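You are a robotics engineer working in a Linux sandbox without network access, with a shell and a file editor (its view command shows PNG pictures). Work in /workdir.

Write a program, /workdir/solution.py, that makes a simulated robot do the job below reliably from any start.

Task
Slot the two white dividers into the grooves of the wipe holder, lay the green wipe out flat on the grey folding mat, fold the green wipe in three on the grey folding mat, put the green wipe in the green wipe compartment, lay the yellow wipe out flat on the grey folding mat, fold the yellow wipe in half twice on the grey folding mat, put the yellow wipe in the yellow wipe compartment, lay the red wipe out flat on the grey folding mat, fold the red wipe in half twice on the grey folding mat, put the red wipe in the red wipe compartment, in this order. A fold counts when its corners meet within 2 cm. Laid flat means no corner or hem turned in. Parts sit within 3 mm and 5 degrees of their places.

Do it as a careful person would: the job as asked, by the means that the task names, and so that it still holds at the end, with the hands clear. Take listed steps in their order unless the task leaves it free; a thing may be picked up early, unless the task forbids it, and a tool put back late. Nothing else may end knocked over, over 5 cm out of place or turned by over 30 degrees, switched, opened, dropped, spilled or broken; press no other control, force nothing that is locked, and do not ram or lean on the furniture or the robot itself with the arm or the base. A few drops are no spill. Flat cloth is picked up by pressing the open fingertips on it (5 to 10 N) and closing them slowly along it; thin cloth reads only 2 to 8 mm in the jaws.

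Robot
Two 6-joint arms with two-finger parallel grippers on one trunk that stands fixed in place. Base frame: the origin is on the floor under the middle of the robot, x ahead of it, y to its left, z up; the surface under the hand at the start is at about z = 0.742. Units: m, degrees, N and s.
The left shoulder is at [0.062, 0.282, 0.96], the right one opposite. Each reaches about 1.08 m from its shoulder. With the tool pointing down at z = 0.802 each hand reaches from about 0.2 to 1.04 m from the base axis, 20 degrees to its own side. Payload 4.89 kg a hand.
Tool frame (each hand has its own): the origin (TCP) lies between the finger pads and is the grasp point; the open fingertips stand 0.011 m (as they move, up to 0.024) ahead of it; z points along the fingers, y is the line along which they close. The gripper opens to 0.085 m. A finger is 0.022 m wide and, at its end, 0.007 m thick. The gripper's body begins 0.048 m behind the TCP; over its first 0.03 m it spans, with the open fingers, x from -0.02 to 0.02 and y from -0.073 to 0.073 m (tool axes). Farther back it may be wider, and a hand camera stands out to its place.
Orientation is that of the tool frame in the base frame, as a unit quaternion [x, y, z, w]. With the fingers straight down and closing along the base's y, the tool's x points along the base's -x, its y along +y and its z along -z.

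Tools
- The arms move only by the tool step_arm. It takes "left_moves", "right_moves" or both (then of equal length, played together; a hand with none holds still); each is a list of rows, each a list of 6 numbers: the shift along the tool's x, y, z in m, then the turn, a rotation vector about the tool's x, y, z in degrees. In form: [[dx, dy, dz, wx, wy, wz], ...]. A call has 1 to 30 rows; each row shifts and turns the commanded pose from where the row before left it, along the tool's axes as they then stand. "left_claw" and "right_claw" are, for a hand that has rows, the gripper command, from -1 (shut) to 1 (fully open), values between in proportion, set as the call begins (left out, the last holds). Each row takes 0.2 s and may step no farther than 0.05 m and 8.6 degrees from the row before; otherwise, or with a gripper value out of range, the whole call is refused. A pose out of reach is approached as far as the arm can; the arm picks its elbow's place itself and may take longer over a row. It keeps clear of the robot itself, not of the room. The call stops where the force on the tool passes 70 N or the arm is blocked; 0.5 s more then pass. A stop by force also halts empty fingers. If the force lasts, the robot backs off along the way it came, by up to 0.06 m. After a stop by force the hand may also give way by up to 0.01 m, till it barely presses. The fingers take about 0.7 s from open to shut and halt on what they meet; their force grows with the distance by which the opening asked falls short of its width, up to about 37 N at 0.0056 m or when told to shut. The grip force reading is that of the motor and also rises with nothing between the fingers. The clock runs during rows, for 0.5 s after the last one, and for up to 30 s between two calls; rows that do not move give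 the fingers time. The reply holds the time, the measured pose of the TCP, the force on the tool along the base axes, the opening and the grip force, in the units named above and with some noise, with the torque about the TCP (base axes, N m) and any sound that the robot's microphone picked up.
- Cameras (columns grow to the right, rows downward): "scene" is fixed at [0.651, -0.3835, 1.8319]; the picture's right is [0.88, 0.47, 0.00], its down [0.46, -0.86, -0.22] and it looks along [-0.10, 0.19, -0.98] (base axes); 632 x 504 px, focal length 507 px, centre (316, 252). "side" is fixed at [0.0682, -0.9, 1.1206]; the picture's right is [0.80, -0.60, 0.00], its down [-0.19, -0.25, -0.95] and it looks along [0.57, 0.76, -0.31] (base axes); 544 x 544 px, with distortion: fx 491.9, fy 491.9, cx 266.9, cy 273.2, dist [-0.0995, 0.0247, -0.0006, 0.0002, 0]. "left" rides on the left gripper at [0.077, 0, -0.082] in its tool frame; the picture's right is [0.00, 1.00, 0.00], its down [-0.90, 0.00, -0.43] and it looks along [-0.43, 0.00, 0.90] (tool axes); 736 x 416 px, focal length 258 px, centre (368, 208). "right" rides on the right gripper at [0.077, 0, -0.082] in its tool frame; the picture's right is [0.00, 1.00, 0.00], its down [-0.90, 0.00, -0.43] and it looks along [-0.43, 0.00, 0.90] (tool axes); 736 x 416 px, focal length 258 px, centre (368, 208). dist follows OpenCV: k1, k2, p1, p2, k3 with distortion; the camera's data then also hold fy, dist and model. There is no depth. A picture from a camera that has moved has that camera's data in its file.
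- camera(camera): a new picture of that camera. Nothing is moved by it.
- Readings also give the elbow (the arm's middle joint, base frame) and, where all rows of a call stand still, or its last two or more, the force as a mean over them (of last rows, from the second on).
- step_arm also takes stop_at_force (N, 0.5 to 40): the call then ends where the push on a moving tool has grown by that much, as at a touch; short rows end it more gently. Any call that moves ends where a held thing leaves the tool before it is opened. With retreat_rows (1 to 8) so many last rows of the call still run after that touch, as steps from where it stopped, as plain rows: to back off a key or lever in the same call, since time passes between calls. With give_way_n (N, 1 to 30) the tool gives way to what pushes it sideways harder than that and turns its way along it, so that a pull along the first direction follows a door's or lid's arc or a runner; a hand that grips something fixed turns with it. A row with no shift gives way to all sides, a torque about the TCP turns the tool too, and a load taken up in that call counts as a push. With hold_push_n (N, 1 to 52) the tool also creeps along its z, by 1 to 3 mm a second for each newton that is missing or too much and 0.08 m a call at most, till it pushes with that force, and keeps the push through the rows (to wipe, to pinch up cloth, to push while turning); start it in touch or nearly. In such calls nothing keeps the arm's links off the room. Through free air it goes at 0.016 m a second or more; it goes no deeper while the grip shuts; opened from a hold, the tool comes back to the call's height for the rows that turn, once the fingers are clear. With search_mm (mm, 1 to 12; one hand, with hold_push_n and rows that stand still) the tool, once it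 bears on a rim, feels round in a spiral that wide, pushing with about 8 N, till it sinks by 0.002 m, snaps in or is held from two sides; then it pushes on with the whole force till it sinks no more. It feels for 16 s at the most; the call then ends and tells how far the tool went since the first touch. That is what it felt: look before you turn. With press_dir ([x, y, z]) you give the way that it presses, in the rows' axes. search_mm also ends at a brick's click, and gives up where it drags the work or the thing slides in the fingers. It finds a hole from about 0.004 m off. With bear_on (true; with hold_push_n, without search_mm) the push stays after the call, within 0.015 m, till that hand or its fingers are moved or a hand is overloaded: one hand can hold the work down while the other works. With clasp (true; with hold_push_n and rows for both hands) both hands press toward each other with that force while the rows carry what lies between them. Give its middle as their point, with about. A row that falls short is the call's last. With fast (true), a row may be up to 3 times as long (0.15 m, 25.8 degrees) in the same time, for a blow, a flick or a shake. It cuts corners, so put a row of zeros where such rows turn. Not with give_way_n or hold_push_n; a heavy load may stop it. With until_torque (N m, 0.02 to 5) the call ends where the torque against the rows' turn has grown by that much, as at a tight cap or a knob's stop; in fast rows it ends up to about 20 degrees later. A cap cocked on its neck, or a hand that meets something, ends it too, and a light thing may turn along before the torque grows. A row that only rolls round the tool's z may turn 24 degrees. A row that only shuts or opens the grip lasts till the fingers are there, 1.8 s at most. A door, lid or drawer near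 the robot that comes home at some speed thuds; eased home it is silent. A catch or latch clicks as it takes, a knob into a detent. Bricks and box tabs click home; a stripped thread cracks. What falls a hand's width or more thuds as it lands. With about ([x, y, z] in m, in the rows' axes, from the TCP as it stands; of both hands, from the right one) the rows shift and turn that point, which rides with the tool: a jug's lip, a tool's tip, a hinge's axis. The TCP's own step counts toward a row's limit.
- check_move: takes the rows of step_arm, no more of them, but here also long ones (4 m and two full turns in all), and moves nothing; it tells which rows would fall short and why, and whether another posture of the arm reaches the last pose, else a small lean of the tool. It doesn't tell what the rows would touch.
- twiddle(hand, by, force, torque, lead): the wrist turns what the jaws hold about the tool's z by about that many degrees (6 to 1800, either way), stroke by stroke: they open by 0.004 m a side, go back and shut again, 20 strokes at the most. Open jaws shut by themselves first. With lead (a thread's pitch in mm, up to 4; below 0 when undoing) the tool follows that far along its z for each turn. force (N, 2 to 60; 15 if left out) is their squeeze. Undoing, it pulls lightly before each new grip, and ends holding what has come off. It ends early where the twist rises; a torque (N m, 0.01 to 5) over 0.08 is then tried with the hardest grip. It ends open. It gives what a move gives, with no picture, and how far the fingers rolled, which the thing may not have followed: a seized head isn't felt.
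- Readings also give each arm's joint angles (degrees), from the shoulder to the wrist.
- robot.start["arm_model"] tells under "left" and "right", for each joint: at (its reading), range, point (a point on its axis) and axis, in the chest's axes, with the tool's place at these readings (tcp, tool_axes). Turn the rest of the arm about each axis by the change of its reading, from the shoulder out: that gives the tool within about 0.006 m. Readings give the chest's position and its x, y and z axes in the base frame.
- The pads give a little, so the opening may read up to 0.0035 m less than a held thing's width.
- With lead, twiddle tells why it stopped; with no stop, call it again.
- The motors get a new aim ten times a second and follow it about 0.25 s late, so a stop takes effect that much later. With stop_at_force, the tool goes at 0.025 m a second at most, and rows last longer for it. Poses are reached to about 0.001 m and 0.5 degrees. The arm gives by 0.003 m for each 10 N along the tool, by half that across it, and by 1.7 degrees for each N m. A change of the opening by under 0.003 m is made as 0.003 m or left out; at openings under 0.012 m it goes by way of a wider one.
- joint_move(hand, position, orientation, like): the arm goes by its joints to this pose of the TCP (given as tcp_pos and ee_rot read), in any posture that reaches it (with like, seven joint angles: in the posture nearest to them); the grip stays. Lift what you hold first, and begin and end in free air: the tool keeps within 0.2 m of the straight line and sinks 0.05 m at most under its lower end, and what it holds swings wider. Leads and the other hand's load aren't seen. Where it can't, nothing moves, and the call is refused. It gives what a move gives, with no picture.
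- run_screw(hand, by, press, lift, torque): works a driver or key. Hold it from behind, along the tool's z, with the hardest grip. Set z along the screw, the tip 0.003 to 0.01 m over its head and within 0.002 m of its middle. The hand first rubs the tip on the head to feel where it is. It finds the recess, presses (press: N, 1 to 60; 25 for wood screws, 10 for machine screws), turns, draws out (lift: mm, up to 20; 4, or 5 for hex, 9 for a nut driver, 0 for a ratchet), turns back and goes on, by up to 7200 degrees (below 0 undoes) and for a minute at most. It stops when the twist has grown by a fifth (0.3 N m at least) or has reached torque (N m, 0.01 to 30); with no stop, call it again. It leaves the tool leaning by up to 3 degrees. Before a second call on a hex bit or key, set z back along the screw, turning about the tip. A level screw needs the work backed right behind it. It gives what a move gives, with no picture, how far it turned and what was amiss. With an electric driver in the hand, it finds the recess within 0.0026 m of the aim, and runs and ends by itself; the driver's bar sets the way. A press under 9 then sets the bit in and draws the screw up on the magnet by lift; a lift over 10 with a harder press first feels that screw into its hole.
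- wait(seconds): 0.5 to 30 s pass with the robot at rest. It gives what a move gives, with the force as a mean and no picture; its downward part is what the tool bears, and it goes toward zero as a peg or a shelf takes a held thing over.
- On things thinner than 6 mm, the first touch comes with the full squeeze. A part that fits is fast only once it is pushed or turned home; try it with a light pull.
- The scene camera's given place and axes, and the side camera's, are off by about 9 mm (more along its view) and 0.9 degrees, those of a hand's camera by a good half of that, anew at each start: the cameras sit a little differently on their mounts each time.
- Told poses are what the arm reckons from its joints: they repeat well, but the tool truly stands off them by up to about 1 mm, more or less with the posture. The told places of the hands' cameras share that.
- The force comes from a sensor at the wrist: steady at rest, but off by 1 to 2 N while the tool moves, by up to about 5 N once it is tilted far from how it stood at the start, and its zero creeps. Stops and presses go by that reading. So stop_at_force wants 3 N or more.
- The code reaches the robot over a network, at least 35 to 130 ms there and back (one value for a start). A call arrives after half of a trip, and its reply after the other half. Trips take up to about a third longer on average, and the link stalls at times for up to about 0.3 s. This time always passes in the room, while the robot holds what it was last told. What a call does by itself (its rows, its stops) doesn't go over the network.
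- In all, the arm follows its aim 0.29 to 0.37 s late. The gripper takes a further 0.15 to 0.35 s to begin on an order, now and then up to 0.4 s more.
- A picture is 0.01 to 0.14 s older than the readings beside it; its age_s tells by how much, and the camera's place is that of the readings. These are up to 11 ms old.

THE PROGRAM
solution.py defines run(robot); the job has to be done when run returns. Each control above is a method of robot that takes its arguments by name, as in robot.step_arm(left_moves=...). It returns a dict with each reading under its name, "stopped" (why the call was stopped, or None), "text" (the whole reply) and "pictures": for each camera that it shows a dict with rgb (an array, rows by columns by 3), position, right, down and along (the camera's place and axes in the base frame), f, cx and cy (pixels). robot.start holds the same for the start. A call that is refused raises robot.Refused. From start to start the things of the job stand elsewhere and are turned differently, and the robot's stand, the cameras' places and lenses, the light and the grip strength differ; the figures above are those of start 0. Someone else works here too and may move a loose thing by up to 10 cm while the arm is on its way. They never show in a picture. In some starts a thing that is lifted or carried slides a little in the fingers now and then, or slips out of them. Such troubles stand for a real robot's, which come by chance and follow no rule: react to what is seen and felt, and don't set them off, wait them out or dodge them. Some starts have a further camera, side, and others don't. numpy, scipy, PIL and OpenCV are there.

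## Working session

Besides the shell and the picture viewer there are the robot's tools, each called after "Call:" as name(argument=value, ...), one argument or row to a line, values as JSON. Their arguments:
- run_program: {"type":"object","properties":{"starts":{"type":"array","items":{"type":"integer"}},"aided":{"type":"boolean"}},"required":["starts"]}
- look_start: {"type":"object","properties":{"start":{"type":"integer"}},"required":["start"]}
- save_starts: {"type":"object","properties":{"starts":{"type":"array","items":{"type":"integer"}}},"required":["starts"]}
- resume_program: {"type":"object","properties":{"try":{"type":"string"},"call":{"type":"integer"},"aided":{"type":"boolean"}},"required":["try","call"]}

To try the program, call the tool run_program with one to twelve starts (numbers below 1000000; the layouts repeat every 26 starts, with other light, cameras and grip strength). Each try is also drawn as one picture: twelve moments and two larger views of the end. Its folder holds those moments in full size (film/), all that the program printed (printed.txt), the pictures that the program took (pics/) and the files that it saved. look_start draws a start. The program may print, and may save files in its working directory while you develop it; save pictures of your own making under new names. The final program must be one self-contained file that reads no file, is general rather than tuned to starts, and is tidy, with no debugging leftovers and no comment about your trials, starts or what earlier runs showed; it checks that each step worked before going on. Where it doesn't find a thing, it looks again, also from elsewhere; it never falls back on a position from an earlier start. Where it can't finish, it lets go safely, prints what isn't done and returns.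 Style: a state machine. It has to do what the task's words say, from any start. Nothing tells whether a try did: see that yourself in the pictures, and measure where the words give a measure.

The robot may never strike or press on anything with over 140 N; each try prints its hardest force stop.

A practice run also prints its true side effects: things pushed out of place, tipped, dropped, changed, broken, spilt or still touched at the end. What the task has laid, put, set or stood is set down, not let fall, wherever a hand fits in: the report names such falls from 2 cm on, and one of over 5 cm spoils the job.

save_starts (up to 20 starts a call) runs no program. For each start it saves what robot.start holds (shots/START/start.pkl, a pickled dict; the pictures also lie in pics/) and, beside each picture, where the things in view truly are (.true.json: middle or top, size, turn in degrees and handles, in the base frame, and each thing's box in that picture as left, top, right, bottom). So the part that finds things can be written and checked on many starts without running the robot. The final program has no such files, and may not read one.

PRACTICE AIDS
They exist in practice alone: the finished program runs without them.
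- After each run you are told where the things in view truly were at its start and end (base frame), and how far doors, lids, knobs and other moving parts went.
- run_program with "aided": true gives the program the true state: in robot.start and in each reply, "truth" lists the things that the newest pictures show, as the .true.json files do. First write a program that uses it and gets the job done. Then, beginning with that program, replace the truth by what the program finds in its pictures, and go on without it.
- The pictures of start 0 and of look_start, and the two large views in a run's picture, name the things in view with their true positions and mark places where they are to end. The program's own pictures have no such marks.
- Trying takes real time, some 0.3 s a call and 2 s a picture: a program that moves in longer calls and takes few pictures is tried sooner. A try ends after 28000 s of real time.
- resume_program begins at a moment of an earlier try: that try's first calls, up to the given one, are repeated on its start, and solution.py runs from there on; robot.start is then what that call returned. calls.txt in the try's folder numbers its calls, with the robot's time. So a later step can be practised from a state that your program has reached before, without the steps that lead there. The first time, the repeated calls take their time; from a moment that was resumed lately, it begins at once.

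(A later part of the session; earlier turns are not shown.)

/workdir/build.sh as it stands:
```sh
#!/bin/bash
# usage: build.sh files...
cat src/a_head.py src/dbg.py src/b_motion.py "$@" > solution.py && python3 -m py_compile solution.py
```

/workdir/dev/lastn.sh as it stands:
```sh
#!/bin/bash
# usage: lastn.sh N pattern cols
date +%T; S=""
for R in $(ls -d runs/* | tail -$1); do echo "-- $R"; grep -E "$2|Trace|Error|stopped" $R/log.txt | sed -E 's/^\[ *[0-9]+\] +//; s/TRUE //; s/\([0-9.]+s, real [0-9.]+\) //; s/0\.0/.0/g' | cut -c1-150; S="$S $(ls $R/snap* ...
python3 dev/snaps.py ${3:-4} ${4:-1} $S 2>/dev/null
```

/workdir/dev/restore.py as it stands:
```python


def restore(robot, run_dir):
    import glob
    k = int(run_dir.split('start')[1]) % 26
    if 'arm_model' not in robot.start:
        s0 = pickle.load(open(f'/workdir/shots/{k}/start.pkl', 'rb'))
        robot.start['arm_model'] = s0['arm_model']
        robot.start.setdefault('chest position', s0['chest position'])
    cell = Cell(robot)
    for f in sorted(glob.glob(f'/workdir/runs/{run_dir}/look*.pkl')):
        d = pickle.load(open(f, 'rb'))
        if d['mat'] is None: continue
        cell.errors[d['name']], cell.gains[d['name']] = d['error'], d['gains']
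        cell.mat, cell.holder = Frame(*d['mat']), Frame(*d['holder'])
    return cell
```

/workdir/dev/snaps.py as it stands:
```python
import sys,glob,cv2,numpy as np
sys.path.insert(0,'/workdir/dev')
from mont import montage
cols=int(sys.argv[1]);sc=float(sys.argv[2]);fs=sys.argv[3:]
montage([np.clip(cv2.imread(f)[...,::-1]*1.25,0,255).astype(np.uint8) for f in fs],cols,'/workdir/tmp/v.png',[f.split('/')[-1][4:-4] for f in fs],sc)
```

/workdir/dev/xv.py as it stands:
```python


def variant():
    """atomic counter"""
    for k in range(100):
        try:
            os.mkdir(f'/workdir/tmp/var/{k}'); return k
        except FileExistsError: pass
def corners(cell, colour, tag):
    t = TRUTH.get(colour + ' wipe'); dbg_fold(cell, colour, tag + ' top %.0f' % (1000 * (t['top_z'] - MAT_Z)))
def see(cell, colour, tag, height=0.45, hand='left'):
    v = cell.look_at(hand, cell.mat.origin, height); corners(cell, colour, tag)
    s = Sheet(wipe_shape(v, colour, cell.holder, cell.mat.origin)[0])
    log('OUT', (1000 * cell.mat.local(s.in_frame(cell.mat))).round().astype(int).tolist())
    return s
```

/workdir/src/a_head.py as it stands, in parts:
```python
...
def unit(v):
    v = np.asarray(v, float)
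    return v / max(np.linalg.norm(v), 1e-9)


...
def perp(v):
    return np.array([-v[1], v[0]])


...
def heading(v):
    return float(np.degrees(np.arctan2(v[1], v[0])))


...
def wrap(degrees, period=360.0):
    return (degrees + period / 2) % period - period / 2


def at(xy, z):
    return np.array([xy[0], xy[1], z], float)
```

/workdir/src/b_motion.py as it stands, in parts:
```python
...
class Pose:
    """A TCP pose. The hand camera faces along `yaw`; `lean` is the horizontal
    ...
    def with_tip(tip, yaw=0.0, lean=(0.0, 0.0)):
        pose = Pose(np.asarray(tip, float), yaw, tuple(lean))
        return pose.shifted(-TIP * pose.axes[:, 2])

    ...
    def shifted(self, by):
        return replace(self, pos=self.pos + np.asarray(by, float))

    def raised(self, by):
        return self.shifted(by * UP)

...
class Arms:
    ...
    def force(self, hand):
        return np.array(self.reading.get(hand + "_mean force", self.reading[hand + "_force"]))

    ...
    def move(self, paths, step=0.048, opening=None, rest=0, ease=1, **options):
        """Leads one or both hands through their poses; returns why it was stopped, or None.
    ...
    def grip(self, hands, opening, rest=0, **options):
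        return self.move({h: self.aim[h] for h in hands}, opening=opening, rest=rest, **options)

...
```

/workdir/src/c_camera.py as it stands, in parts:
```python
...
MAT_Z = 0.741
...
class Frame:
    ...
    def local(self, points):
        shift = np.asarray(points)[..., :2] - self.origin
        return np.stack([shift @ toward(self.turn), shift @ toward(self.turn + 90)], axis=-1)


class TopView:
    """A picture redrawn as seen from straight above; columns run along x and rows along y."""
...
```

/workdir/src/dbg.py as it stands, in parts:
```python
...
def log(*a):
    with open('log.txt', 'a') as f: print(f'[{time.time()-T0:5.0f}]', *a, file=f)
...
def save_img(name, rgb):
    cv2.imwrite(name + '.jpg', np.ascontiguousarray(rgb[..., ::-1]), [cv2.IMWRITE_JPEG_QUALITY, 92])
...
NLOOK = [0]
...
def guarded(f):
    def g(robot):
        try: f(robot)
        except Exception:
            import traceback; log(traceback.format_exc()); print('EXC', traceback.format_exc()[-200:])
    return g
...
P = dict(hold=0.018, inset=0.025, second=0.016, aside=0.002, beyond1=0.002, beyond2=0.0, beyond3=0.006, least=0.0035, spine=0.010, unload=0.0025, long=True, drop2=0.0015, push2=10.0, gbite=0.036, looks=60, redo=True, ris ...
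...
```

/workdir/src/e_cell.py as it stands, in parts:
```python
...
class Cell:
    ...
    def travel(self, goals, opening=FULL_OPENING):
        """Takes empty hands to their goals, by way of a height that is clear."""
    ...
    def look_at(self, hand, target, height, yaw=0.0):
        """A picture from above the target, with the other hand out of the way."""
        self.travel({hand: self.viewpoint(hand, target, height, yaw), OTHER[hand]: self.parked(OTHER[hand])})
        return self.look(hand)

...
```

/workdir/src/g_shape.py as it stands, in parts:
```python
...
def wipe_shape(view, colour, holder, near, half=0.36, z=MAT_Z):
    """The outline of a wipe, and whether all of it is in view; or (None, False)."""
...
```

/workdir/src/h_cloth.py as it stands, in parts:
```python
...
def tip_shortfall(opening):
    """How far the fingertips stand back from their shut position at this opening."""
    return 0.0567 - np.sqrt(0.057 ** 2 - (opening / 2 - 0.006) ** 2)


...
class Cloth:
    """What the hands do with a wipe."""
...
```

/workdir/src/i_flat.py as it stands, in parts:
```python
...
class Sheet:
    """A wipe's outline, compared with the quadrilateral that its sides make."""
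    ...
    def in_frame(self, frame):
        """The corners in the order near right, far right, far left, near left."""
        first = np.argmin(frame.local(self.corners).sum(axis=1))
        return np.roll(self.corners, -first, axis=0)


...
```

```bash
cd /workdir; cat > dev/e29.py <<'E'
def out(cell, colour, tag):
    v = cell.look_at('left', cell.mat.origin, 0.45); corners(cell, colour, tag)
    s = Sheet(wipe_shape(v, colour, cell.holder, cell.mat.origin)[0])
    log('OUT', (1000 * cell.mat.local(s.in_frame(cell.mat))).round().astype(int).tolist())
    save_img('snap%02d' % NLOOK[0], TopView(v, s.middle, 0.12).rgb.astype(np.uint8))
    return s
def run(robot):
    cell = restore(robot, '025_start22'); arms = cell.arms; cloth = Cloth(cell); colour = P['colour'] = 'red'
    v = variant()
    s = out(cell, colour, 'before'); nr, fr, fl, nl = s.in_frame(cell.mat)
    # push at the nested spine with two fingers
    def push(edge, way, far, opening):
        p = Pose.with_tip(at(edge - 0.02 * way, MAT_Z + 0.0005 - tip_shortfall(opening)), wrap(heading(way), 180))
        cell.travel({'left': p.raised(0.04)}, opening=opening); arms.move({'left': p}, step=0.02)
        arms.move({'left': p.shifted(at((far + 0.009) * way, 0))}, step=0.006); log('PINCH F', arms.force('left'))
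        arms.move({'left': [arms.aim['left'].shifted(at(-0.01 * way, 0.002)), arms.aim['left'].shifted(at(-0.01 * way, 0.05))]}, step=0.02)
    push((nr + fr) / 2, perp(unit(fr - nr)), 0.04, 0.07)
    s = out(cell, colour, 'pushed y'); nr, fr, fl, nl = s.in_frame(cell.mat)
    # press and drag along the nested spine
    p = Pose.with_tip(at(s.middle + (-0.04, 0.0), MAT_Z + 0.007 - tip_shortfall(0.07)), 0.0)
    cell.travel({'left': p.raised(0.04)}, opening=0.07); arms.move({'left': p}, step=0.02)
    arms.grip(['left'], None, rest=4, hold_push_n=4)
    arms.move({'left': arms.aim['left'].shifted((-0.04, 0, 0))}, step=0.006, hold_push_n=4)
    arms.move({'left': arms.aim['left'].raised(0.05)}, step=0.02)
    s = out(cell, colour, 'dragged x')
run = guarded(run)
E
rm -rf tmp/var; mkdir -p tmp/var; ./build.sh src/[c-j]_*.py dev/restore.py dev/xv.py dev/lab0.py dev/lab1.py dev/e29.py
```

```text
(no output)
```

Call:
resume_program(
  try="040_start22",
  call=100,
  aided=true,
)

```text
start 22: the program ran to its end; ended at 188 s after 17 calls; force stops 0; side effects: none; picture: runs/072_start22/film.png
truly, at the start (base frame, m): white divider middle [0.701, -0.365, 0.78], turned -90.0 degrees; white divider middle [0.745, -0.365, 0.78], turned -90.0 degrees; green wipe middle [0.773, 0.044, 0.754], its own corners [[0.785, 0.085, 0.741], [0.719, 0.136, 0.751], [0.746, -0.054, 0.741], [0.843, -0.058, 0.743]], 34% lying open; grey folding mat top [0.488, -0.005, 0.741], turned -90.0 degrees; green wipe compartment top [0.594, -0.373, 0.744], turned -90.0 degrees; yellow wipe middle [0.43, 0.308, 0.756], its own corners [[0.41, 0.272, 0.741], [0.478, 0.209, 0.756], [0.455, 0.411, 0.741], [0.35, 0.363, 0.742]], 28% lying open; yellow wipe compartment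 top [0.432, -0.287, 0.744], turned -90.0 degrees; red wipe middle [0.723, 0.383, 0.755], its own corners [[0.694, 0.367, 0.741], [0.645, 0.306, 0.748], [0.828, 0.4, 0.741], [0.799, 0.49, 0.742]], 35% lying open; red wipe compartment top [0.432, -0.459, 0.744], turned -90.0 degrees
truly, at the end (base frame, m): white divider middle [0.701, -0.365, 0.78], turned -90.0 degrees; white divider middle [0.745, -0.365, 0.78], turned -90.0 degrees; green wipe middle [0.773, 0.044, 0.754], its own corners [[0.785, 0.085, 0.741], [0.719, 0.136, 0.751], [0.746, -0.054, 0.741], [0.843, -0.058, 0.743]], 34% lying open; grey folding mat top [0.488, -0.005, 0.741], turned -90.0 degrees; green wipe compartment top [0.594, -0.373, 0.744], turned -90.0 degrees; yellow wipe middle [0.43, 0.308, 0.756], its own corners [[0.41, 0.272, 0.741], [0.478, 0.209, 0.756], [0.455, 0.411, 0.741], [0.35, 0.363, 0.742]], 28% lying open; yellow wipe compartment top [0.432, -0.287, 0.744], turned -90.0 degrees; red wipe middle [0.541, 0.087, 0.747], its own corners [[0.597, 0.162, 0.747], [0.583, 0.154, 0.76], [0.62, 0.141, 0.743], [0.619, 0.144, 0.751]], 28% lying open; red wipe compartment top [0.432, -0.459, 0.744], turned -90.0 degrees
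```

```bash
cd /workdir; dev/lastn.sh 1 'TRUE|PINCH|OUT' 3 1
```

```text
21:39:09
-- runs/072_start22
before top 22 r 0.27 131,162,5 129,153,20 130,152,1 132,154,3 max2d 10 3d 19
OUT [[-7, 20], [143, 23], [135, 163], [-4, 167]]
PINCH F [ 0.4 -1.5  2.2]
pushed y top 25 r 0.26 131,161,6 129,152,20 130,152,1 132,154,3 max2d 9 3d 19
OUT [[-8, 25], [142, 28], [135, 162], [-4, 167]]
dragged x top 28 r 0.28 109,167,6 95,159,19 132,146,2 131,149,10 max2d 39 3d 43
OUT [[-14, 21], [129, 31], [138, 172], [-30, 160]]
```

View /workdir/tmp/v.png

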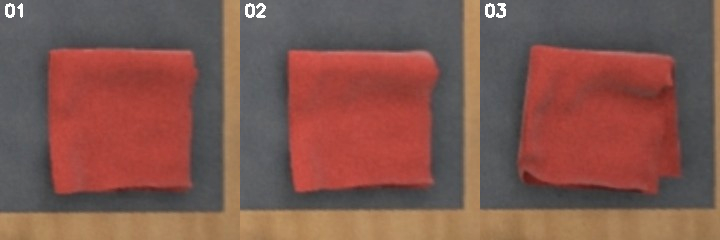

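```bash
cd /workdir; wc -l src/*.py; cat src/a_head.py src/dbg.py src/b_motion.py
```

```text
   57 src/a_head.py
  171 src/b_motion.py
  113 src/c_camera.py
  161 src/d_survey.py
   66 src/dbg.py
  110 src/e_cell.py
  164 src/f_dividers.py
  123 src/g_shape.py
  283 src/h_cloth.py
  204 src/i_flat.py
  141 src/j_fold.py
  179 src/k_job.py
 1772 total
"""Slots two dividers into a wipe holder, then flattens, folds and stows three wipes."""
from collections import Counter
from dataclasses import dataclass, replace
from enum import Enum, auto

import cv2
import numpy as np
from scipy import ndimage
from scipy.optimize import least_squares
from scipy.spatial.transform import Rotation

HANDS = ("left", "right")
SIDE = {"left": 1.0, "right": -1.0}
OTHER = {"left": "right", "right": "left"}
UP = np.array([0.0, 0.0, 1.0])


class StepFailed(Exception):
    """A step did not give the result that it should."""


class FoldSpoiled(StepFailed):
    """A step has pulled the layers of a wipe apart."""


def unit(v):
    v = np.asarray(v, float)
    return v / max(np.linalg.norm(v), 1e-9)


def dist(a, b):
    return float(np.linalg.norm(np.asarray(a) - np.asarray(b)))


def perp(v):
    return np.array([-v[1], v[0]])


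def cross(a, b):
    return a[0] * b[1] - a[1] * b[0]


def heading(v):
    return float(np.degrees(np.arctan2(v[1], v[0])))


def toward(degrees):
    return np.array([np.cos(np.radians(degrees)), np.sin(np.radians(degrees))])


def wrap(degrees, period=360.0):
    return (degrees + period / 2) % period - period / 2


def at(xy, z):
    return np.array([xy[0], xy[1], z], float)


import time, pickle, os, sys, json  #DBG
np.set_printoptions(precision=4, suppress=True, linewidth=200)
T0 = time.time()
def log(*a):
    with open('log.txt', 'a') as f: print(f'[{time.time()-T0:5.0f}]', *a, file=f)
NCALL = [0]
def dbg_move(arms, part, t_real, t_sim, options):
    L = arms.reading
    for t in L.get('truth') or []:
        if t['name'].endswith('wipe'): TRUTH[t['name']] = t
    s = ' '.join(f"{h[0]} {L[h+'_tcp_pos']} e{1000*dist(L[h+'_tcp_pos'],part[h][-1].pos):.0f} F{L[h+'_force']} o{L[h+'_opening']}" for h in part)
    extra = [l for l in L['text'].split('\n') if not (l.startswith(('t:', 'left_', 'right_', 'chest', 'truth')) or 'joints allow' in l)]
    log(f"  t={L['t']:.1f} ({L['t']-t_sim:.1f}s, real {time.time()-t_real:.1f})", s, options or '', (L['stopped'] or '')[:110], [e[:200] for e in extra if not L['stopped'] or e[:30] not in L['stopped']] or '')
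def truth_of(reply, name):
    return [t for t in (reply.get('truth') or []) if t['name'] == name]
def save_img(name, rgb):
    cv2.imwrite(name + '.jpg', np.ascontiguousarray(rgb[..., ::-1]), [cv2.IMWRITE_JPEG_QUALITY, 92])
def save_pkl(name, obj):
    pickle.dump(obj, open(name + '.pkl', 'wb'))
TRUTH = {}
NLOOK = [0]
def dbg_look(cell, view, reply):
    NLOOK[0] += 1
    TRUTH.pop('white divider', None)
    for t in reply.get('truth') or []:
        if t['name'] == 'white divider': TRUTH.setdefault(t['name'], []).append(t)
        else: TRUTH[t['name']] = t
    pic = dict(view.picture); pic['rgb'] = np.asarray(reply['pictures'][view.name]['rgb'])
    save_pkl(f'look{NLOOK[0]:03d}_{view.name}', {'pic': pic, 'name': view.name, 'error': cell.errors[view.name], 'gains': cell.gains[view.name], 'truth': dict(TRUTH), 'mat': cell.mat and (cell.mat.origin, cell.mat.turn), 'holder': cell.holder and (cell.holder.origin, cell.holder.turn), 't': cell.arms.reading['t']})
    log('look', NLOOK[0], view.name)
def dbg_wipe(cell, colour, tag):
    t = TRUTH.get(colour + ' wipe')
    if t:
        c = np.array(t['own_corners'])
        log('TRUTH', tag, colour, 'open', t['lies_open'], 'top', t['top_z'], 'sides', [round(dist(c[i], c[(i+1) % 4]), 3) for i in range(4)], (c - at(cell.mat.origin, 0.741)).round(3).tolist())
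def guarded(f):
    def g(robot):
        try: f(robot)
        except Exception:
            import traceback; log(traceback.format_exc()); print('EXC', traceback.format_exc()[-200:])
    return g
NSNAP = [0]
def snap(robot, hand, crop=True):
    p = np.asarray(robot.camera(camera=hand)['pictures'][hand]['rgb']); NSNAP[0] += 1
    save_img(f'snap{NSNAP[0]:02d}', p[110:340, 208:528] if crop is True else p[crop] if crop else p)
P = dict(hold=0.018, inset=0.025, second=0.016, aside=0.002, beyond1=0.002, beyond2=0.0, beyond3=0.006, least=0.0035, spine=0.010, unload=0.0025, long=True, drop2=0.0015, push2=10.0, gbite=0.036, looks=60, redo=True, rise2=0.28, least_lean=27, green_inset=0.04)
def start_number():
    try: return int(os.getcwd().split('start')[-1])
    except ValueError: return 0
def dbg_fold(cell, colour, tag):
    t = TRUTH.get(colour + ' wipe')
    if not t: return
    c = 1000 * (np.array(t['own_corners']) - at(cell.mat.origin, 0.741))
    d = c[:, None] - c[None]; d2 = np.linalg.norm(d[..., :2], axis=-1); d3 = np.linalg.norm(d, axis=-1)
    near = (d2 < 45)
    log('TRUE', tag, colour[0], t['lies_open'], ' '.join('%.0f,%.0f,%.0f' % tuple(p) for p in c), 'max2d %.0f 3d %.0f' % (d2[near].max(), d3[near].max()) if near.sum() > 4 else '')
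def dbg_hang(cloth, hand, tag):
    tip = cloth.arms.measured(hand).tip
    for t in cloth.arms.reading.get('truth') or []:
        if t['name'].endswith('wipe') and t['name'][:-5] == P.get('colour'):
            log('HANG', tag, ' '.join('%.0f,%.0f,%.0f' % tuple(p) for p in 1000 * (np.array(t['own_corners']) - tip)))
def dbg_now(cell, colour, tag):
    for t in cell.arms.reading.get('truth') or []:
        if t['name'].endswith('wipe'): TRUTH[t['name']] = t
    dbg_fold(cell, colour, tag)

# ---------------------------------------------------------------- arms

FULL_OPENING = 0.085
TIP = 0.024                 # fingertips ahead of the TCP with the jaws nearly shut
FINGER = 0.007              # thickness of a fingertip
TOOL_LENGTH = 0.242         # wrist centre to TCP
WRIST_LINK = 0.100
WRIST_OFFSET = 0.134        # wrist centre beside the plane of the arm
ARM_SPAN = 0.812            # upper arm and forearm, almost stretched


@dataclass(frozen=True)
class Pose:
    """A TCP pose. The hand camera faces along `yaw`; `lean` is the horizontal
    direction in which the fingers point, its length their angle from the vertical."""
    pos: np.ndarray
    yaw: float = 0.0
    lean: tuple = (0.0, 0.0)

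    @property
    def axes(self):
        tilt = Rotation.from_rotvec([self.lean[1], -self.lean[0], 0.0], degrees=True)
        turn = Rotation.from_euler("z", self.yaw, degrees=True)
        return (tilt * turn).as_matrix() @ np.diag([-1.0, 1.0, -1.0])

    @property
    def tip(self):
        return self.pos + TIP * self.axes[:, 2]

    @staticmethod
    def with_tip(tip, yaw=0.0, lean=(0.0, 0.0)):
        pose = Pose(np.asarray(tip, float), yaw, tuple(lean))
        return pose.shifted(-TIP * pose.axes[:, 2])

    @staticmethod
    def from_axes(pos, axes, near_yaw):
        z = axes[:, 2]
        lean = unit(z[:2]) * np.degrees(np.arccos(np.clip(-z[2], -1, 1)))
        turn = Pose(pos, 0.0, lean).axes.T @ axes
        yaw = -np.degrees(np.arctan2(turn[1, 0], turn[0, 0]))
        return Pose(np.array(pos, float), near_yaw + wrap(yaw - near_yaw), tuple(lean))

    def shifted(self, by):
        return replace(self, pos=self.pos + np.asarray(by, float))

    def raised(self, by):
        return self.shifted(by * UP)

    def at_height(self, z):
        return replace(self, pos=at(self.pos, z))

    def blend(self, other, t):
        lean = (1 - t) * np.asarray(self.lean) + t * np.asarray(other.lean)
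        return Pose((1 - t) * self.pos + t * other.pos, (1 - t) * self.yaw + t * other.yaw, tuple(lean))

    def angle_to(self, other):
        return float(np.hypot(self.yaw - other.yaw, dist(self.lean, other.lean)))


def eased(poses, rows):
    if rows == 1:
        return poses
    table = np.array([[*p.pos, p.yaw, *p.lean] for p in poses])
    table = np.pad(table, ((rows - 1, rows - 1), (0, 0)), mode="edge")
    means = np.lib.stride_tricks.sliding_window_view(table, rows, axis=0).mean(axis=-1)
    return [Pose(m[:3], m[3], tuple(m[4:])) for m in means]


def claw_for(opening):
    return float(np.clip(2 * opening / FULL_OPENING - 1, -1, 1))


class Arms:
    """Turns paths of poses into step_arm calls and keeps track of the commanded poses."""

    def __init__(self, robot):
        self.robot = robot
        self.reading = robot.start
        chest = np.array(robot.start["chest position"])
        self.shoulder = {h: chest + robot.start["arm_model"][h]["point"][0] for h in HANDS}
        self.aim = {h: self.measured(h) for h in HANDS}

    def measured(self, hand):
        axes = Rotation.from_quat(self.reading[hand + "_ee_rot"]).as_matrix()
        joints = self.reading[hand + "_joint angles"]
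        return Pose.from_axes(self.reading[hand + "_tcp_pos"], axes, SIDE[hand] * (joints[-1] - joints[0]))

    def opening(self, hand):
        return self.reading[hand + "_opening"]

    def force(self, hand):
        return np.array(self.reading.get(hand + "_mean force", self.reading[hand + "_force"]))

    def links(self, hand, pose):
        """The wrist centre, the end of the forearm and the heading of the arm's plane."""
        z = pose.axes[:, 2]
        centre = pose.pos - TOOL_LENGTH * z
        out = (centre - self.shoulder[hand])[:2]
        offset = np.degrees(np.arcsin(min(1.0, WRIST_OFFSET / np.linalg.norm(out))))
        azimuth = heading(out) + SIDE[hand] * offset
        normal = at(perp(toward(azimuth)), 0.0)
        forearm_end = centre - WRIST_LINK * unit(np.cross(z, normal)) + SIDE[hand] * WRIST_OFFSET * normal
        return centre, forearm_end, azimuth

    def spare_reach(self, hand, pose):
        """How far the pose is inside the arm's reach (m); below zero it is out of reach."""
        _, forearm_end, azimuth = self.links(hand, pose)
        span = dist(forearm_end, self.shoulder[hand])
        return min(ARM_SPAN - span, span - 0.17, (165.0 - abs(pose.yaw - azimuth)) / 100)

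    def within_reach(self, hand, pose, level=False, spare=0.012):
        """The pose, leaned outward about the fingertips as far as the reach asks for.
        With `level` it leans only about the closing line, so both fingertips stay equally high."""
        out = unit((pose.pos - self.shoulder[hand])[:2])
        if level:
            out = toward(pose.yaw) * np.sign(out @ toward(pose.yaw))
        tries = [Pose.with_tip(pose.tip, pose.yaw, np.asarray(pose.lean) + angle * out) for angle in range(0, 46, 3)]
        fitting = [p for p in tries if self.spare_reach(hand, p) >= spare]
        return fitting[0] if fitting else max(tries, key=lambda p: self.spare_reach(hand, p))

    def move(self, paths, step=0.048, opening=None, rest=0, ease=1, **options):
        """Leads one or both hands through their poses; returns why it was stopped, or None.
        `ease` spreads each change of speed over so many rows, which keeps a hanging cloth from swinging."""
        paths = {h: [p] if isinstance(p, Pose) else list(p) for h, p in paths.items()}
        turn_step = 24.0 if options.get("fast") else 8.3
        poses = {h: [self.aim[h]] for h in paths}
        for goals in zip(*paths.values()):
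            legs = [(h, poses[h][-1], goal) for h, goal in zip(paths, goals)]
            count = max(max(dist(a.pos, b.pos) / step, a.angle_to(b) / turn_step) for _, a, b in legs)
            count = max(1, int(np.ceil(count)))
            for h, a, b in legs:
                poses[h] += [a.blend(b, k / count) for k in range(1, count + 1)]
        for h in paths:
            poses[h] = eased(poses[h], ease) + [poses[h][-1]] * rest
        total = len(next(iter(poses.values()))) - 1
        for first in range(0, total, 30):
            part = {h: poses[h][first:first + 31] for h in paths}
            call = {h + "_moves": [self._row(a, b) for a, b in zip(p, p[1:])] for h, p in part.items()}
            if opening is not None:
                call.update({h + "_claw": claw_for(opening) for h in paths})
            t_real, t_sim = time.time(), self.reading["t"]  #DBG
            self.reading = self.robot.step_arm(**call, **options)
            dbg_move(self, part, t_real, t_sim, options)  #DBG
            for h in paths:
                self._track(h, part[h][-1], pressing=bool(options.keys() & {"hold_push_n", "stop_at_force"}))
            if self.reading["stopped"]:
                return self.reading["stopped"]
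        return None

    def grip(self, hands, opening, rest=0, **options):
        return self.move({h: self.aim[h] for h in hands}, opening=opening, rest=rest, **options)

    def wait(self, seconds):
        self.reading = self.robot.wait(seconds=seconds)

    def _track(self, hand, wanted, pressing):
        """Where the arm did not get to its aim, the robot goes on from where the tool stands."""
        actual = self.measured(hand)
        if pressing:
            along = actual.axes[:, 2]
            actual = actual.shifted(0.0003 * max(0.0, -self.force(hand) @ along) * along)
        arrived = dist(actual.pos, wanted.pos) < 0.0012 and actual.angle_to(wanted) < 0.7
        self.aim[hand] = wanted if arrived else actual

    @staticmethod
    def _row(a, b):
        shift = a.axes.T @ (b.pos - a.pos)
        turn = Rotation.from_matrix(a.axes.T @ b.axes).as_rotvec(degrees=True)
        return [round(float(v), 6) for v in (*shift, *turn)]
```

```bash
cd /workdir; cat src/h_cloth.py
```

```text
# ---------------------------------------------------------------- handling cloth

PLY = 0.001                 # thickness of one layer
BITE = 0.034                # how much cloth a pinch gathers at a hem
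PINCH_OPENING = 0.039
HELD = 0.0005               # the jaws read more than this with cloth between them
JAMMED = 0.0055             # and more than this where the gathered cloth stands crosswise between them
RELEASE_LEAN = 45.0         # a flap let go from fingers that lean so far falls forward and unrolls


def tip_shortfall(opening):
    """How far the fingertips stand back from their shut position at this opening."""
    return 0.0567 - np.sqrt(0.057 ** 2 - (opening / 2 - 0.006) ** 2)


def spreading_lean(apart):
    """Hands that work close together lean away from each other."""
    return float(np.interp(apart, (0.10, 0.23), (30.0, 0.0)))


def arc(start, end, low, rise, count):
    """Points on the half ellipse from `start` to `end`; `rise` is its height as a share of its span."""
    return [at((start + end) / 2 - np.cos(a) * (end - start) / 2, low + rise * dist(start, end) * np.sin(a))
            for a in np.linspace(0.0, np.pi, count + 1)[1:]]


@dataclass(frozen=True)
class Grip:
    """A pinch across an edge of a wipe. The inner finger stays where it is set down on the cloth;
    the outer one runs along the ground and gathers all layers against it."""
    edge: np.ndarray
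    inward: np.ndarray
    yaw: float
    layers: int = 1
    lean: float = 0.0       # about the closing line, the fingers pointing along the yaw
    ground: float = MAT_Z
    bite: float = BITE
    spine: bool = False     # the edge is a fold: the inner finger bears down, so that no layer slides under it

    @property
    def opening(self):
        return self.bite + 0.005

    def pose(self, opening):
        """The hand tilts more as it shuts, so that the outer finger stays down."""
        gap = max(opening, 0.006)
        if self.spine:
            slope = 0.3 * self.layers * PLY / (gap + FINGER)
        elif self.layers == 2 and P['drop2']:
            slope = P['drop2'] / (gap + FINGER)
        else:
            slope = max((self.layers + 1) * PLY / (self.opening + FINGER), (self.layers > 1) * 1.15 * self.layers * PLY / (gap + FINGER))
        height = self.ground + slope * (gap / 2 + FINGER) + 0.011 * abs(np.sin(np.radians(self.lean)))
        lean = np.degrees(np.arcsin(slope)) * self.inward + self.lean * toward(self.yaw)
        pose = Pose.with_tip(at(self.edge + (self.bite - gap / 2) * self.inward, height), self.yaw, lean)
        return pose.shifted(tip_shortfall(opening) * pose.axes[:, 2])


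class Cloth:
    """What the hands do with a wipe."""

    def __init__(self, cell):
        self.cell, self.arms = cell, cell.arms

    def fitted(self, hand, grip):
        """The grip, leaned as far as the arm's reach asks for; None if it is out of reach."""
        out = np.sign((grip.edge - self.arms.shoulder[hand][:2]) @ toward(grip.yaw))
        for extra in range(0, 31, 3):
            leaned = replace(grip, lean=grip.lean + out * extra)
            pose = leaned.pose(grip.opening)
            if min(self.arms.spare_reach(hand, p) for p in (pose, pose.raised(0.045))) > 0.01:
                return leaned
            if out * grip.lean < 0:
                break
        return None

    def holds(self, hands):
        return all(self.arms.opening(h) > HELD for h in hands)

    def pinch(self, grips, colour, shape):
        """Takes hold of the wipe, after a last look whether it still lies as `shape` has it."""
        arms = self.arms
        grips = {h: self.fitted(h, grip) or grip for h, grip in grips.items()}
        spine, thick = any(g.spine for g in grips.values()), any(g.layers > 2 for g in grips.values())
        widest = max(g.opening for g in grips.values())
        poses = {h: grip.pose(widest) for h, grip in grips.items()}
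        goals = {h: self.cell.parked(h) for h in HANDS} | {h: pose.raised(0.045) for h, pose in poses.items()}
        self.cell.travel(goals, opening=widest)
        if has_moved(self.cell.look(next(iter(grips))), colour, shape):
            raise StepFailed("the wipe has been moved")
        if arms.move({h: pose.raised(0.005 if thick else 0.003) for h, pose in poses.items()}, step=0.022):
            raise StepFailed("a hand met something above the wipe")
        push = 9.0 if spine else P['push2'] if any(g.layers == 2 for g in grips.values()) else 7.0
        arms.grip(grips, None, rest=2, hold_push_n=push)
        for opening in np.linspace(widest, 0.017, 8 if spine else 4)[1:] if thick else (0.026, 0.013, 0.0):
            lift = {h: arms.aim[h].pos[2] - poses[h].pos[2] for h in grips}
            poses = {h: grip.pose(opening) for h, grip in grips.items()}
            arms.move({h: poses[h].raised(lift[h]) for h in grips}, opening=opening, rest=int(thick), hold_push_n=push)
        if thick:
            arms.move({h: arms.aim[h].raised(0.004 if spine else P['unload']) for h in grips})
        if max(arms.opening(h) for h in grips) > 0.003:
            arms.grip(grips, 0.0)
        log('PINCH', [(h[0], g.layers, round(g.lean), arms.opening(h)) for h, g in grips.items()])  #DBG
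        self.settle(grips, 3 if thick else 1)
        if not self.holds(grips):
            raise StepFailed("the pinch did not catch the wipe")

    def settle(self, hands, tries):
        """Eases the jaws and shuts them again, till the gathered cloth lies flat between them."""
        arms = self.arms
        for _ in range(tries):
            jammed = [h for h in hands if arms.opening(h) > JAMMED]
            if jammed:
                arms.grip(jammed, max(arms.opening(h) for h in jammed) + 0.006)
                arms.grip(jammed, 0.0)
                log('PINCH chew', [arms.opening(h) for h in hands])  #DBG

    def carry(self, paths, **options):
        """Leads the holding hands through their poses."""
        arms = self.arms
        stopped = arms.move({h: [arms.within_reach(h, p) for p in path] for h, path in paths.items()}, **options)
        if not self.holds(paths):
            raise StepFailed("the wipe slipped from the fingers")
        if stopped and "stop_at_force" not in options:
            raise StepFailed("a hand met something on its way")

    def smooth_off(self, ways, layers):
        """Lets go, and strokes the gathered edge flat with the hind finger."""
        arms, opening = self.arms, 0.05
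        arms.grip(ways, opening)
        paths = {}
        for h, way in ways.items():
            here = arms.aim[h]
            level = here.raised(MAT_Z + (layers + 3.5) * PLY - tip_shortfall(opening) - here.tip[2])
            reach = opening / 2 + BITE + 0.006
            paths[h] = [level, level.shifted(at(reach * way, 0.0)), level.shifted(at(reach * way, 0.05))]
        arms.move({h: [arms.within_reach(h, p, level=True) for p in path] for h, path in paths.items()}, step=0.014)

    def draw_out(self, hand):
        """Hangs the wipe from one hand and lays it out aslant across the mat."""
        mat, here = self.cell.mat, self.arms.aim[hand]
        start, end = mat.place((-0.15, -0.10)), mat.place((0.11, 0.15))
        way = unit(end - start)
        yaw = heading(way) - 90
        self.carry({hand: [Pose.with_tip(at(here.tip, MAT_Z + 0.32), here.yaw),
                           Pose.with_tip(at(start, MAT_Z + 0.39), yaw)]}, ease=4)
        self.carry({hand: [Pose.with_tip(at(start, MAT_Z + 0.33), yaw),
                           Pose.with_tip(at(end, MAT_Z + 0.010), yaw)]}, step=0.04, ease=4)
        self.smooth_off({hand: way}, 4)

    def spread(self):
        """Hangs the wipe taut between both hands and draws it over the table's edge onto the mat."""
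        mat, arms = self.cell.mat, self.arms

        def poses(width, lean, *places):
            middle = 0.012 + max(0.0, width / 2 - 0.13)
            yaws = {h: mat.turn - 90 * SIDE[h] for h in HANDS}
            return {h: [Pose.with_tip(at(mat.place((x, middle + SIDE[h] * width / 2)), MAT_Z + z), yaws[h],
                                      lean * toward(yaws[h])) for x, z in places] for h in HANDS}

        width = dist(arms.aim["left"].tip, arms.aim["right"].tip)
        lean = spreading_lean(width)
        paths = poses(width, lean, (-0.12, 0.30), (-0.215, 0.30))
        self.carry({h: [arms.aim[h].raised(0.10)] + paths[h] for h in HANDS}, ease=3)
        self.carry(poses(0.37, lean, (-0.215, 0.30)), step=0.01, stop_at_force=3)
        width = dist(arms.aim["left"].tip, arms.aim["right"].tip) - 0.006
        log('width', round(width, 3))  #DBG
        self.carry(poses(width, spreading_lean(width), (-0.215, 0.20), (-0.08, 0.12), (0.105, 0.006)), step=0.035, ease=4)
        self.smooth_off({h: toward(mat.turn) for h in HANDS}, 1)

    def stroke(self, hand, start, end):
        """Strokes just above the cloth with the shut fingers, which lays down what stands up."""
        yaw = wrap(heading(end - start) + 90, 180)
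        first, last = (Pose.with_tip(at(p, MAT_Z + 3.5 * PLY), yaw) for p in (start, end))
        path = [self.arms.within_reach(hand, p) for p in (first.raised(0.04), first, last, last.raised(0.04))]
        self.cell.travel({hand: path[0], OTHER[hand]: self.cell.parked(OTHER[hand])}, opening=0.0)
        self.arms.move({hand: path[1:]}, step=0.016)

    def flap_path(self, grip, target, lean):
        """The arc on which a pinched edge is turned over till it would lie flat on the target."""
        way = unit(target - grip.edge)
        tips = arc(grip.edge + BITE * grip.inward, target - BITE * way, MAT_Z + (2 * grip.layers + 7) * PLY,
                   0.375 if grip.layers == 1 else P['rise2'], 8)
        return [Pose.with_tip(tip, grip.yaw, grip.lean * toward(grip.yaw) - lean * min(1.0, k / 6) * way)
                for k, tip in enumerate(tips, 1)]

    def release_lean(self, grips, targets):
        """The largest lean at the end of a flap's arc that the arms reach."""
        for lean in np.arange(RELEASE_LEAN, 0.0, -3.0):
            if all(self.arms.spare_reach(h, self.flap_path(grip, targets[h], lean)[-1]) > 0.04 for h, grip in grips.items()):
                return lean
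        return 0.0

    def turn_over(self, grips, targets):
        """Folds the pinched edge over onto the targets, and lets go there."""
        arms, lean, opening = self.arms, self.release_lean(grips, targets), 0.021
        log('lean', lean)  #DBG
        self.carry({h: self.flap_path(grip, targets[h], lean) for h, grip in grips.items()}, step=0.025)
        arms.move({h: arms.aim[h].raised(opening / 2 * np.sin(np.radians(lean))) for h in grips}, opening=opening, rest=1)
        ways = {h: unit(targets[h] - grip.edge) for h, grip in grips.items()}
        arms.move({h: [arms.aim[h].shifted(at(ahead * ways[h], up)) for ahead, up in ((0.025, 0.012), (0.035, 0.06))]
                   for h in grips}, step=0.015)

    def zigzag(self, grips, turns, targets):
        """Folds in three: the pinched hem goes out to the turning points and from there back onto the targets."""
        out, back, ways, low = {}, {}, {}, MAT_Z + 0.010
        for h, grip in grips.items():
            way = ways[h] = unit(targets[h] - turns[h])
            start, turn, end = grip.edge - BITE * way, turns[h] + BITE * way, targets[h] - BITE * way
            out[h], back[h] = ([Pose.with_tip(tip, grip.yaw, grip.lean * toward(grip.yaw)) for tip in tips]
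                               for tips in (arc(start, turn, low, 0.375, 8), arc(turn, end, low, 0.375, 6)))
        self.carry(out, step=0.028)
        self.carry(back, step=0.02)
        self.smooth_off(ways, 3)

    def iron(self, corners, ways, layers):
        """Pats down the corners of a flap: the shut fingers come from behind, tip over what stands up and press it."""
        arms = self.arms

        def poses(*places):
            return {h: [arms.within_reach(h, Pose.with_tip(at(corner - back * ways[h], MAT_Z + layers * PLY + up), arms.aim[h].yaw))
                        for back, up in places] for h, corner in corners.items()}

        arms.move(poses((0.044, 0.045), (0.042, 0.012)), opening=0.0, step=0.025)
        arms.move(poses((0.040, 0.007), (0.024, 0.011), (0.015, 0.007), (0.008, 0.0015)), step=0.009, rest=1)
        arms.move(poses((0.008, 0.05)), step=0.025)

    def drape_in(self, hand, grip, place, spine_middle):
        """Hangs a folded wipe outside the near wall of a compartment and draws it over the wall onto the floor."""
        here, yaw = self.arms.aim[hand].tip[:2], place.turn + wrap(grip.yaw - heading(-grip.inward))

        def inside(*places):
            return [Pose.with_tip(at(place.place((x, spine_middle[1])), z), yaw) for x, z in places]

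        lifted = [Pose.with_tip(at(here - back * grip.inward, z), grip.yaw) for back, z in ((0.03, MAT_Z + 0.08), (0.06, RIM_Z + 0.16))]
        self.carry({hand: lifted + inside((-0.13, RIM_Z + 0.16))}, step=0.035, ease=3)
        dbg_hang(self, hand, 'high %.4f' % self.arms.opening(hand))  #DBG
        self.carry({hand: inside((-0.13, RIM_Z + 0.08), (-0.06, RIM_Z + 0.07), (0.0, RIM_Z + 0.03),
                                 (spine_middle[0] - grip.bite + 0.014, FLOOR_Z + 0.010))}, step=0.022, ease=2)
        self.release({hand: toward(place.turn)})

    def lower_in(self, grips, targets):
        """Carries a strip by its long fold and sets it down on the holder's floor, with that fold on the targets."""
        def poses(*places):
            return {h: [Pose.with_tip(at(targets[h] + inside * g.inward, z), g.yaw, g.lean * toward(g.yaw)) for inside, z in places]
                    for h, g in grips.items()}

        high = SEATED_TOP + 0.09
        paths = poses((0.065, high))
        self.carry({h: [self.arms.aim[h].shifted(at(-0.015 * g.inward, high - MAT_Z))] + paths[h] for h, g in grips.items()}, step=0.03, ease=3)
        dbg_hang(self, 'right', 'high %.4f %.4f' % (self.arms.opening('left'), self.arms.opening('right')))  #DBG
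        self.carry(poses((0.065, FLOOR_Z + 0.05), (0.050, FLOOR_Z + 0.025), (0.036, FLOOR_Z + 0.009)), step=0.018, ease=2)
        dbg_hang(self, 'right', 'laid')  #DBG
        self.release({h: -grip.inward for h, grip in grips.items()})

    def lift_in(self, grips):
        """Carries a strip level between both hands and sets it down where the grips are."""
        there = {h: grip.pose(0.0) for h, grip in grips.items()}
        high = SEATED_TOP + 0.08
        self.carry({h: [self.arms.aim[h].at_height(high), there[h].at_height(high)] for h in grips}, step=0.03, ease=3)
        dbg_hang(self, 'right', 'high %.4f %.4f' % (self.arms.opening('left'), self.arms.opening('right')))  #DBG
        self.carry({h: [there[h]] for h in grips}, step=0.02, ease=2)
        dbg_hang(self, 'right', 'laid')  #DBG
        self.release({h: -grip.inward for h, grip in grips.items()})

    def release(self, outward):
        arms = self.arms
        arms.move({h: arms.aim[h].shifted(at(0.010 * way, 0.0)) for h, way in outward.items()}, opening=0.034, rest=1)
        arms.move({h: arms.within_reach(h, arms.aim[h].raised(0.08)) for h in outward}, step=0.02)

    def let_go(self):
        """Frees the hands after a mishap. A wipe that hangs from a hand is laid on the mat first."""
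        arms = self.arms
        holding = [h for h in HANDS if HELD < arms.opening(h) < 0.02 and arms.aim[h].tip[2] > MAT_Z + 0.03]
        for hand in HANDS:
            if hand not in holding[:1] and arms.opening(hand) < 0.03:
                arms.grip([hand], PINCH_OPENING)
        if holding:
            hand, other = holding[0], OTHER[holding[0]]
            arms.move({other: arms.within_reach(other, arms.aim[other].shifted((0.0, 0.06 * SIDE[other], 0.06)))})
            self.cell.travel({other: self.cell.parked(other)})
            self.draw_out(hand)
```

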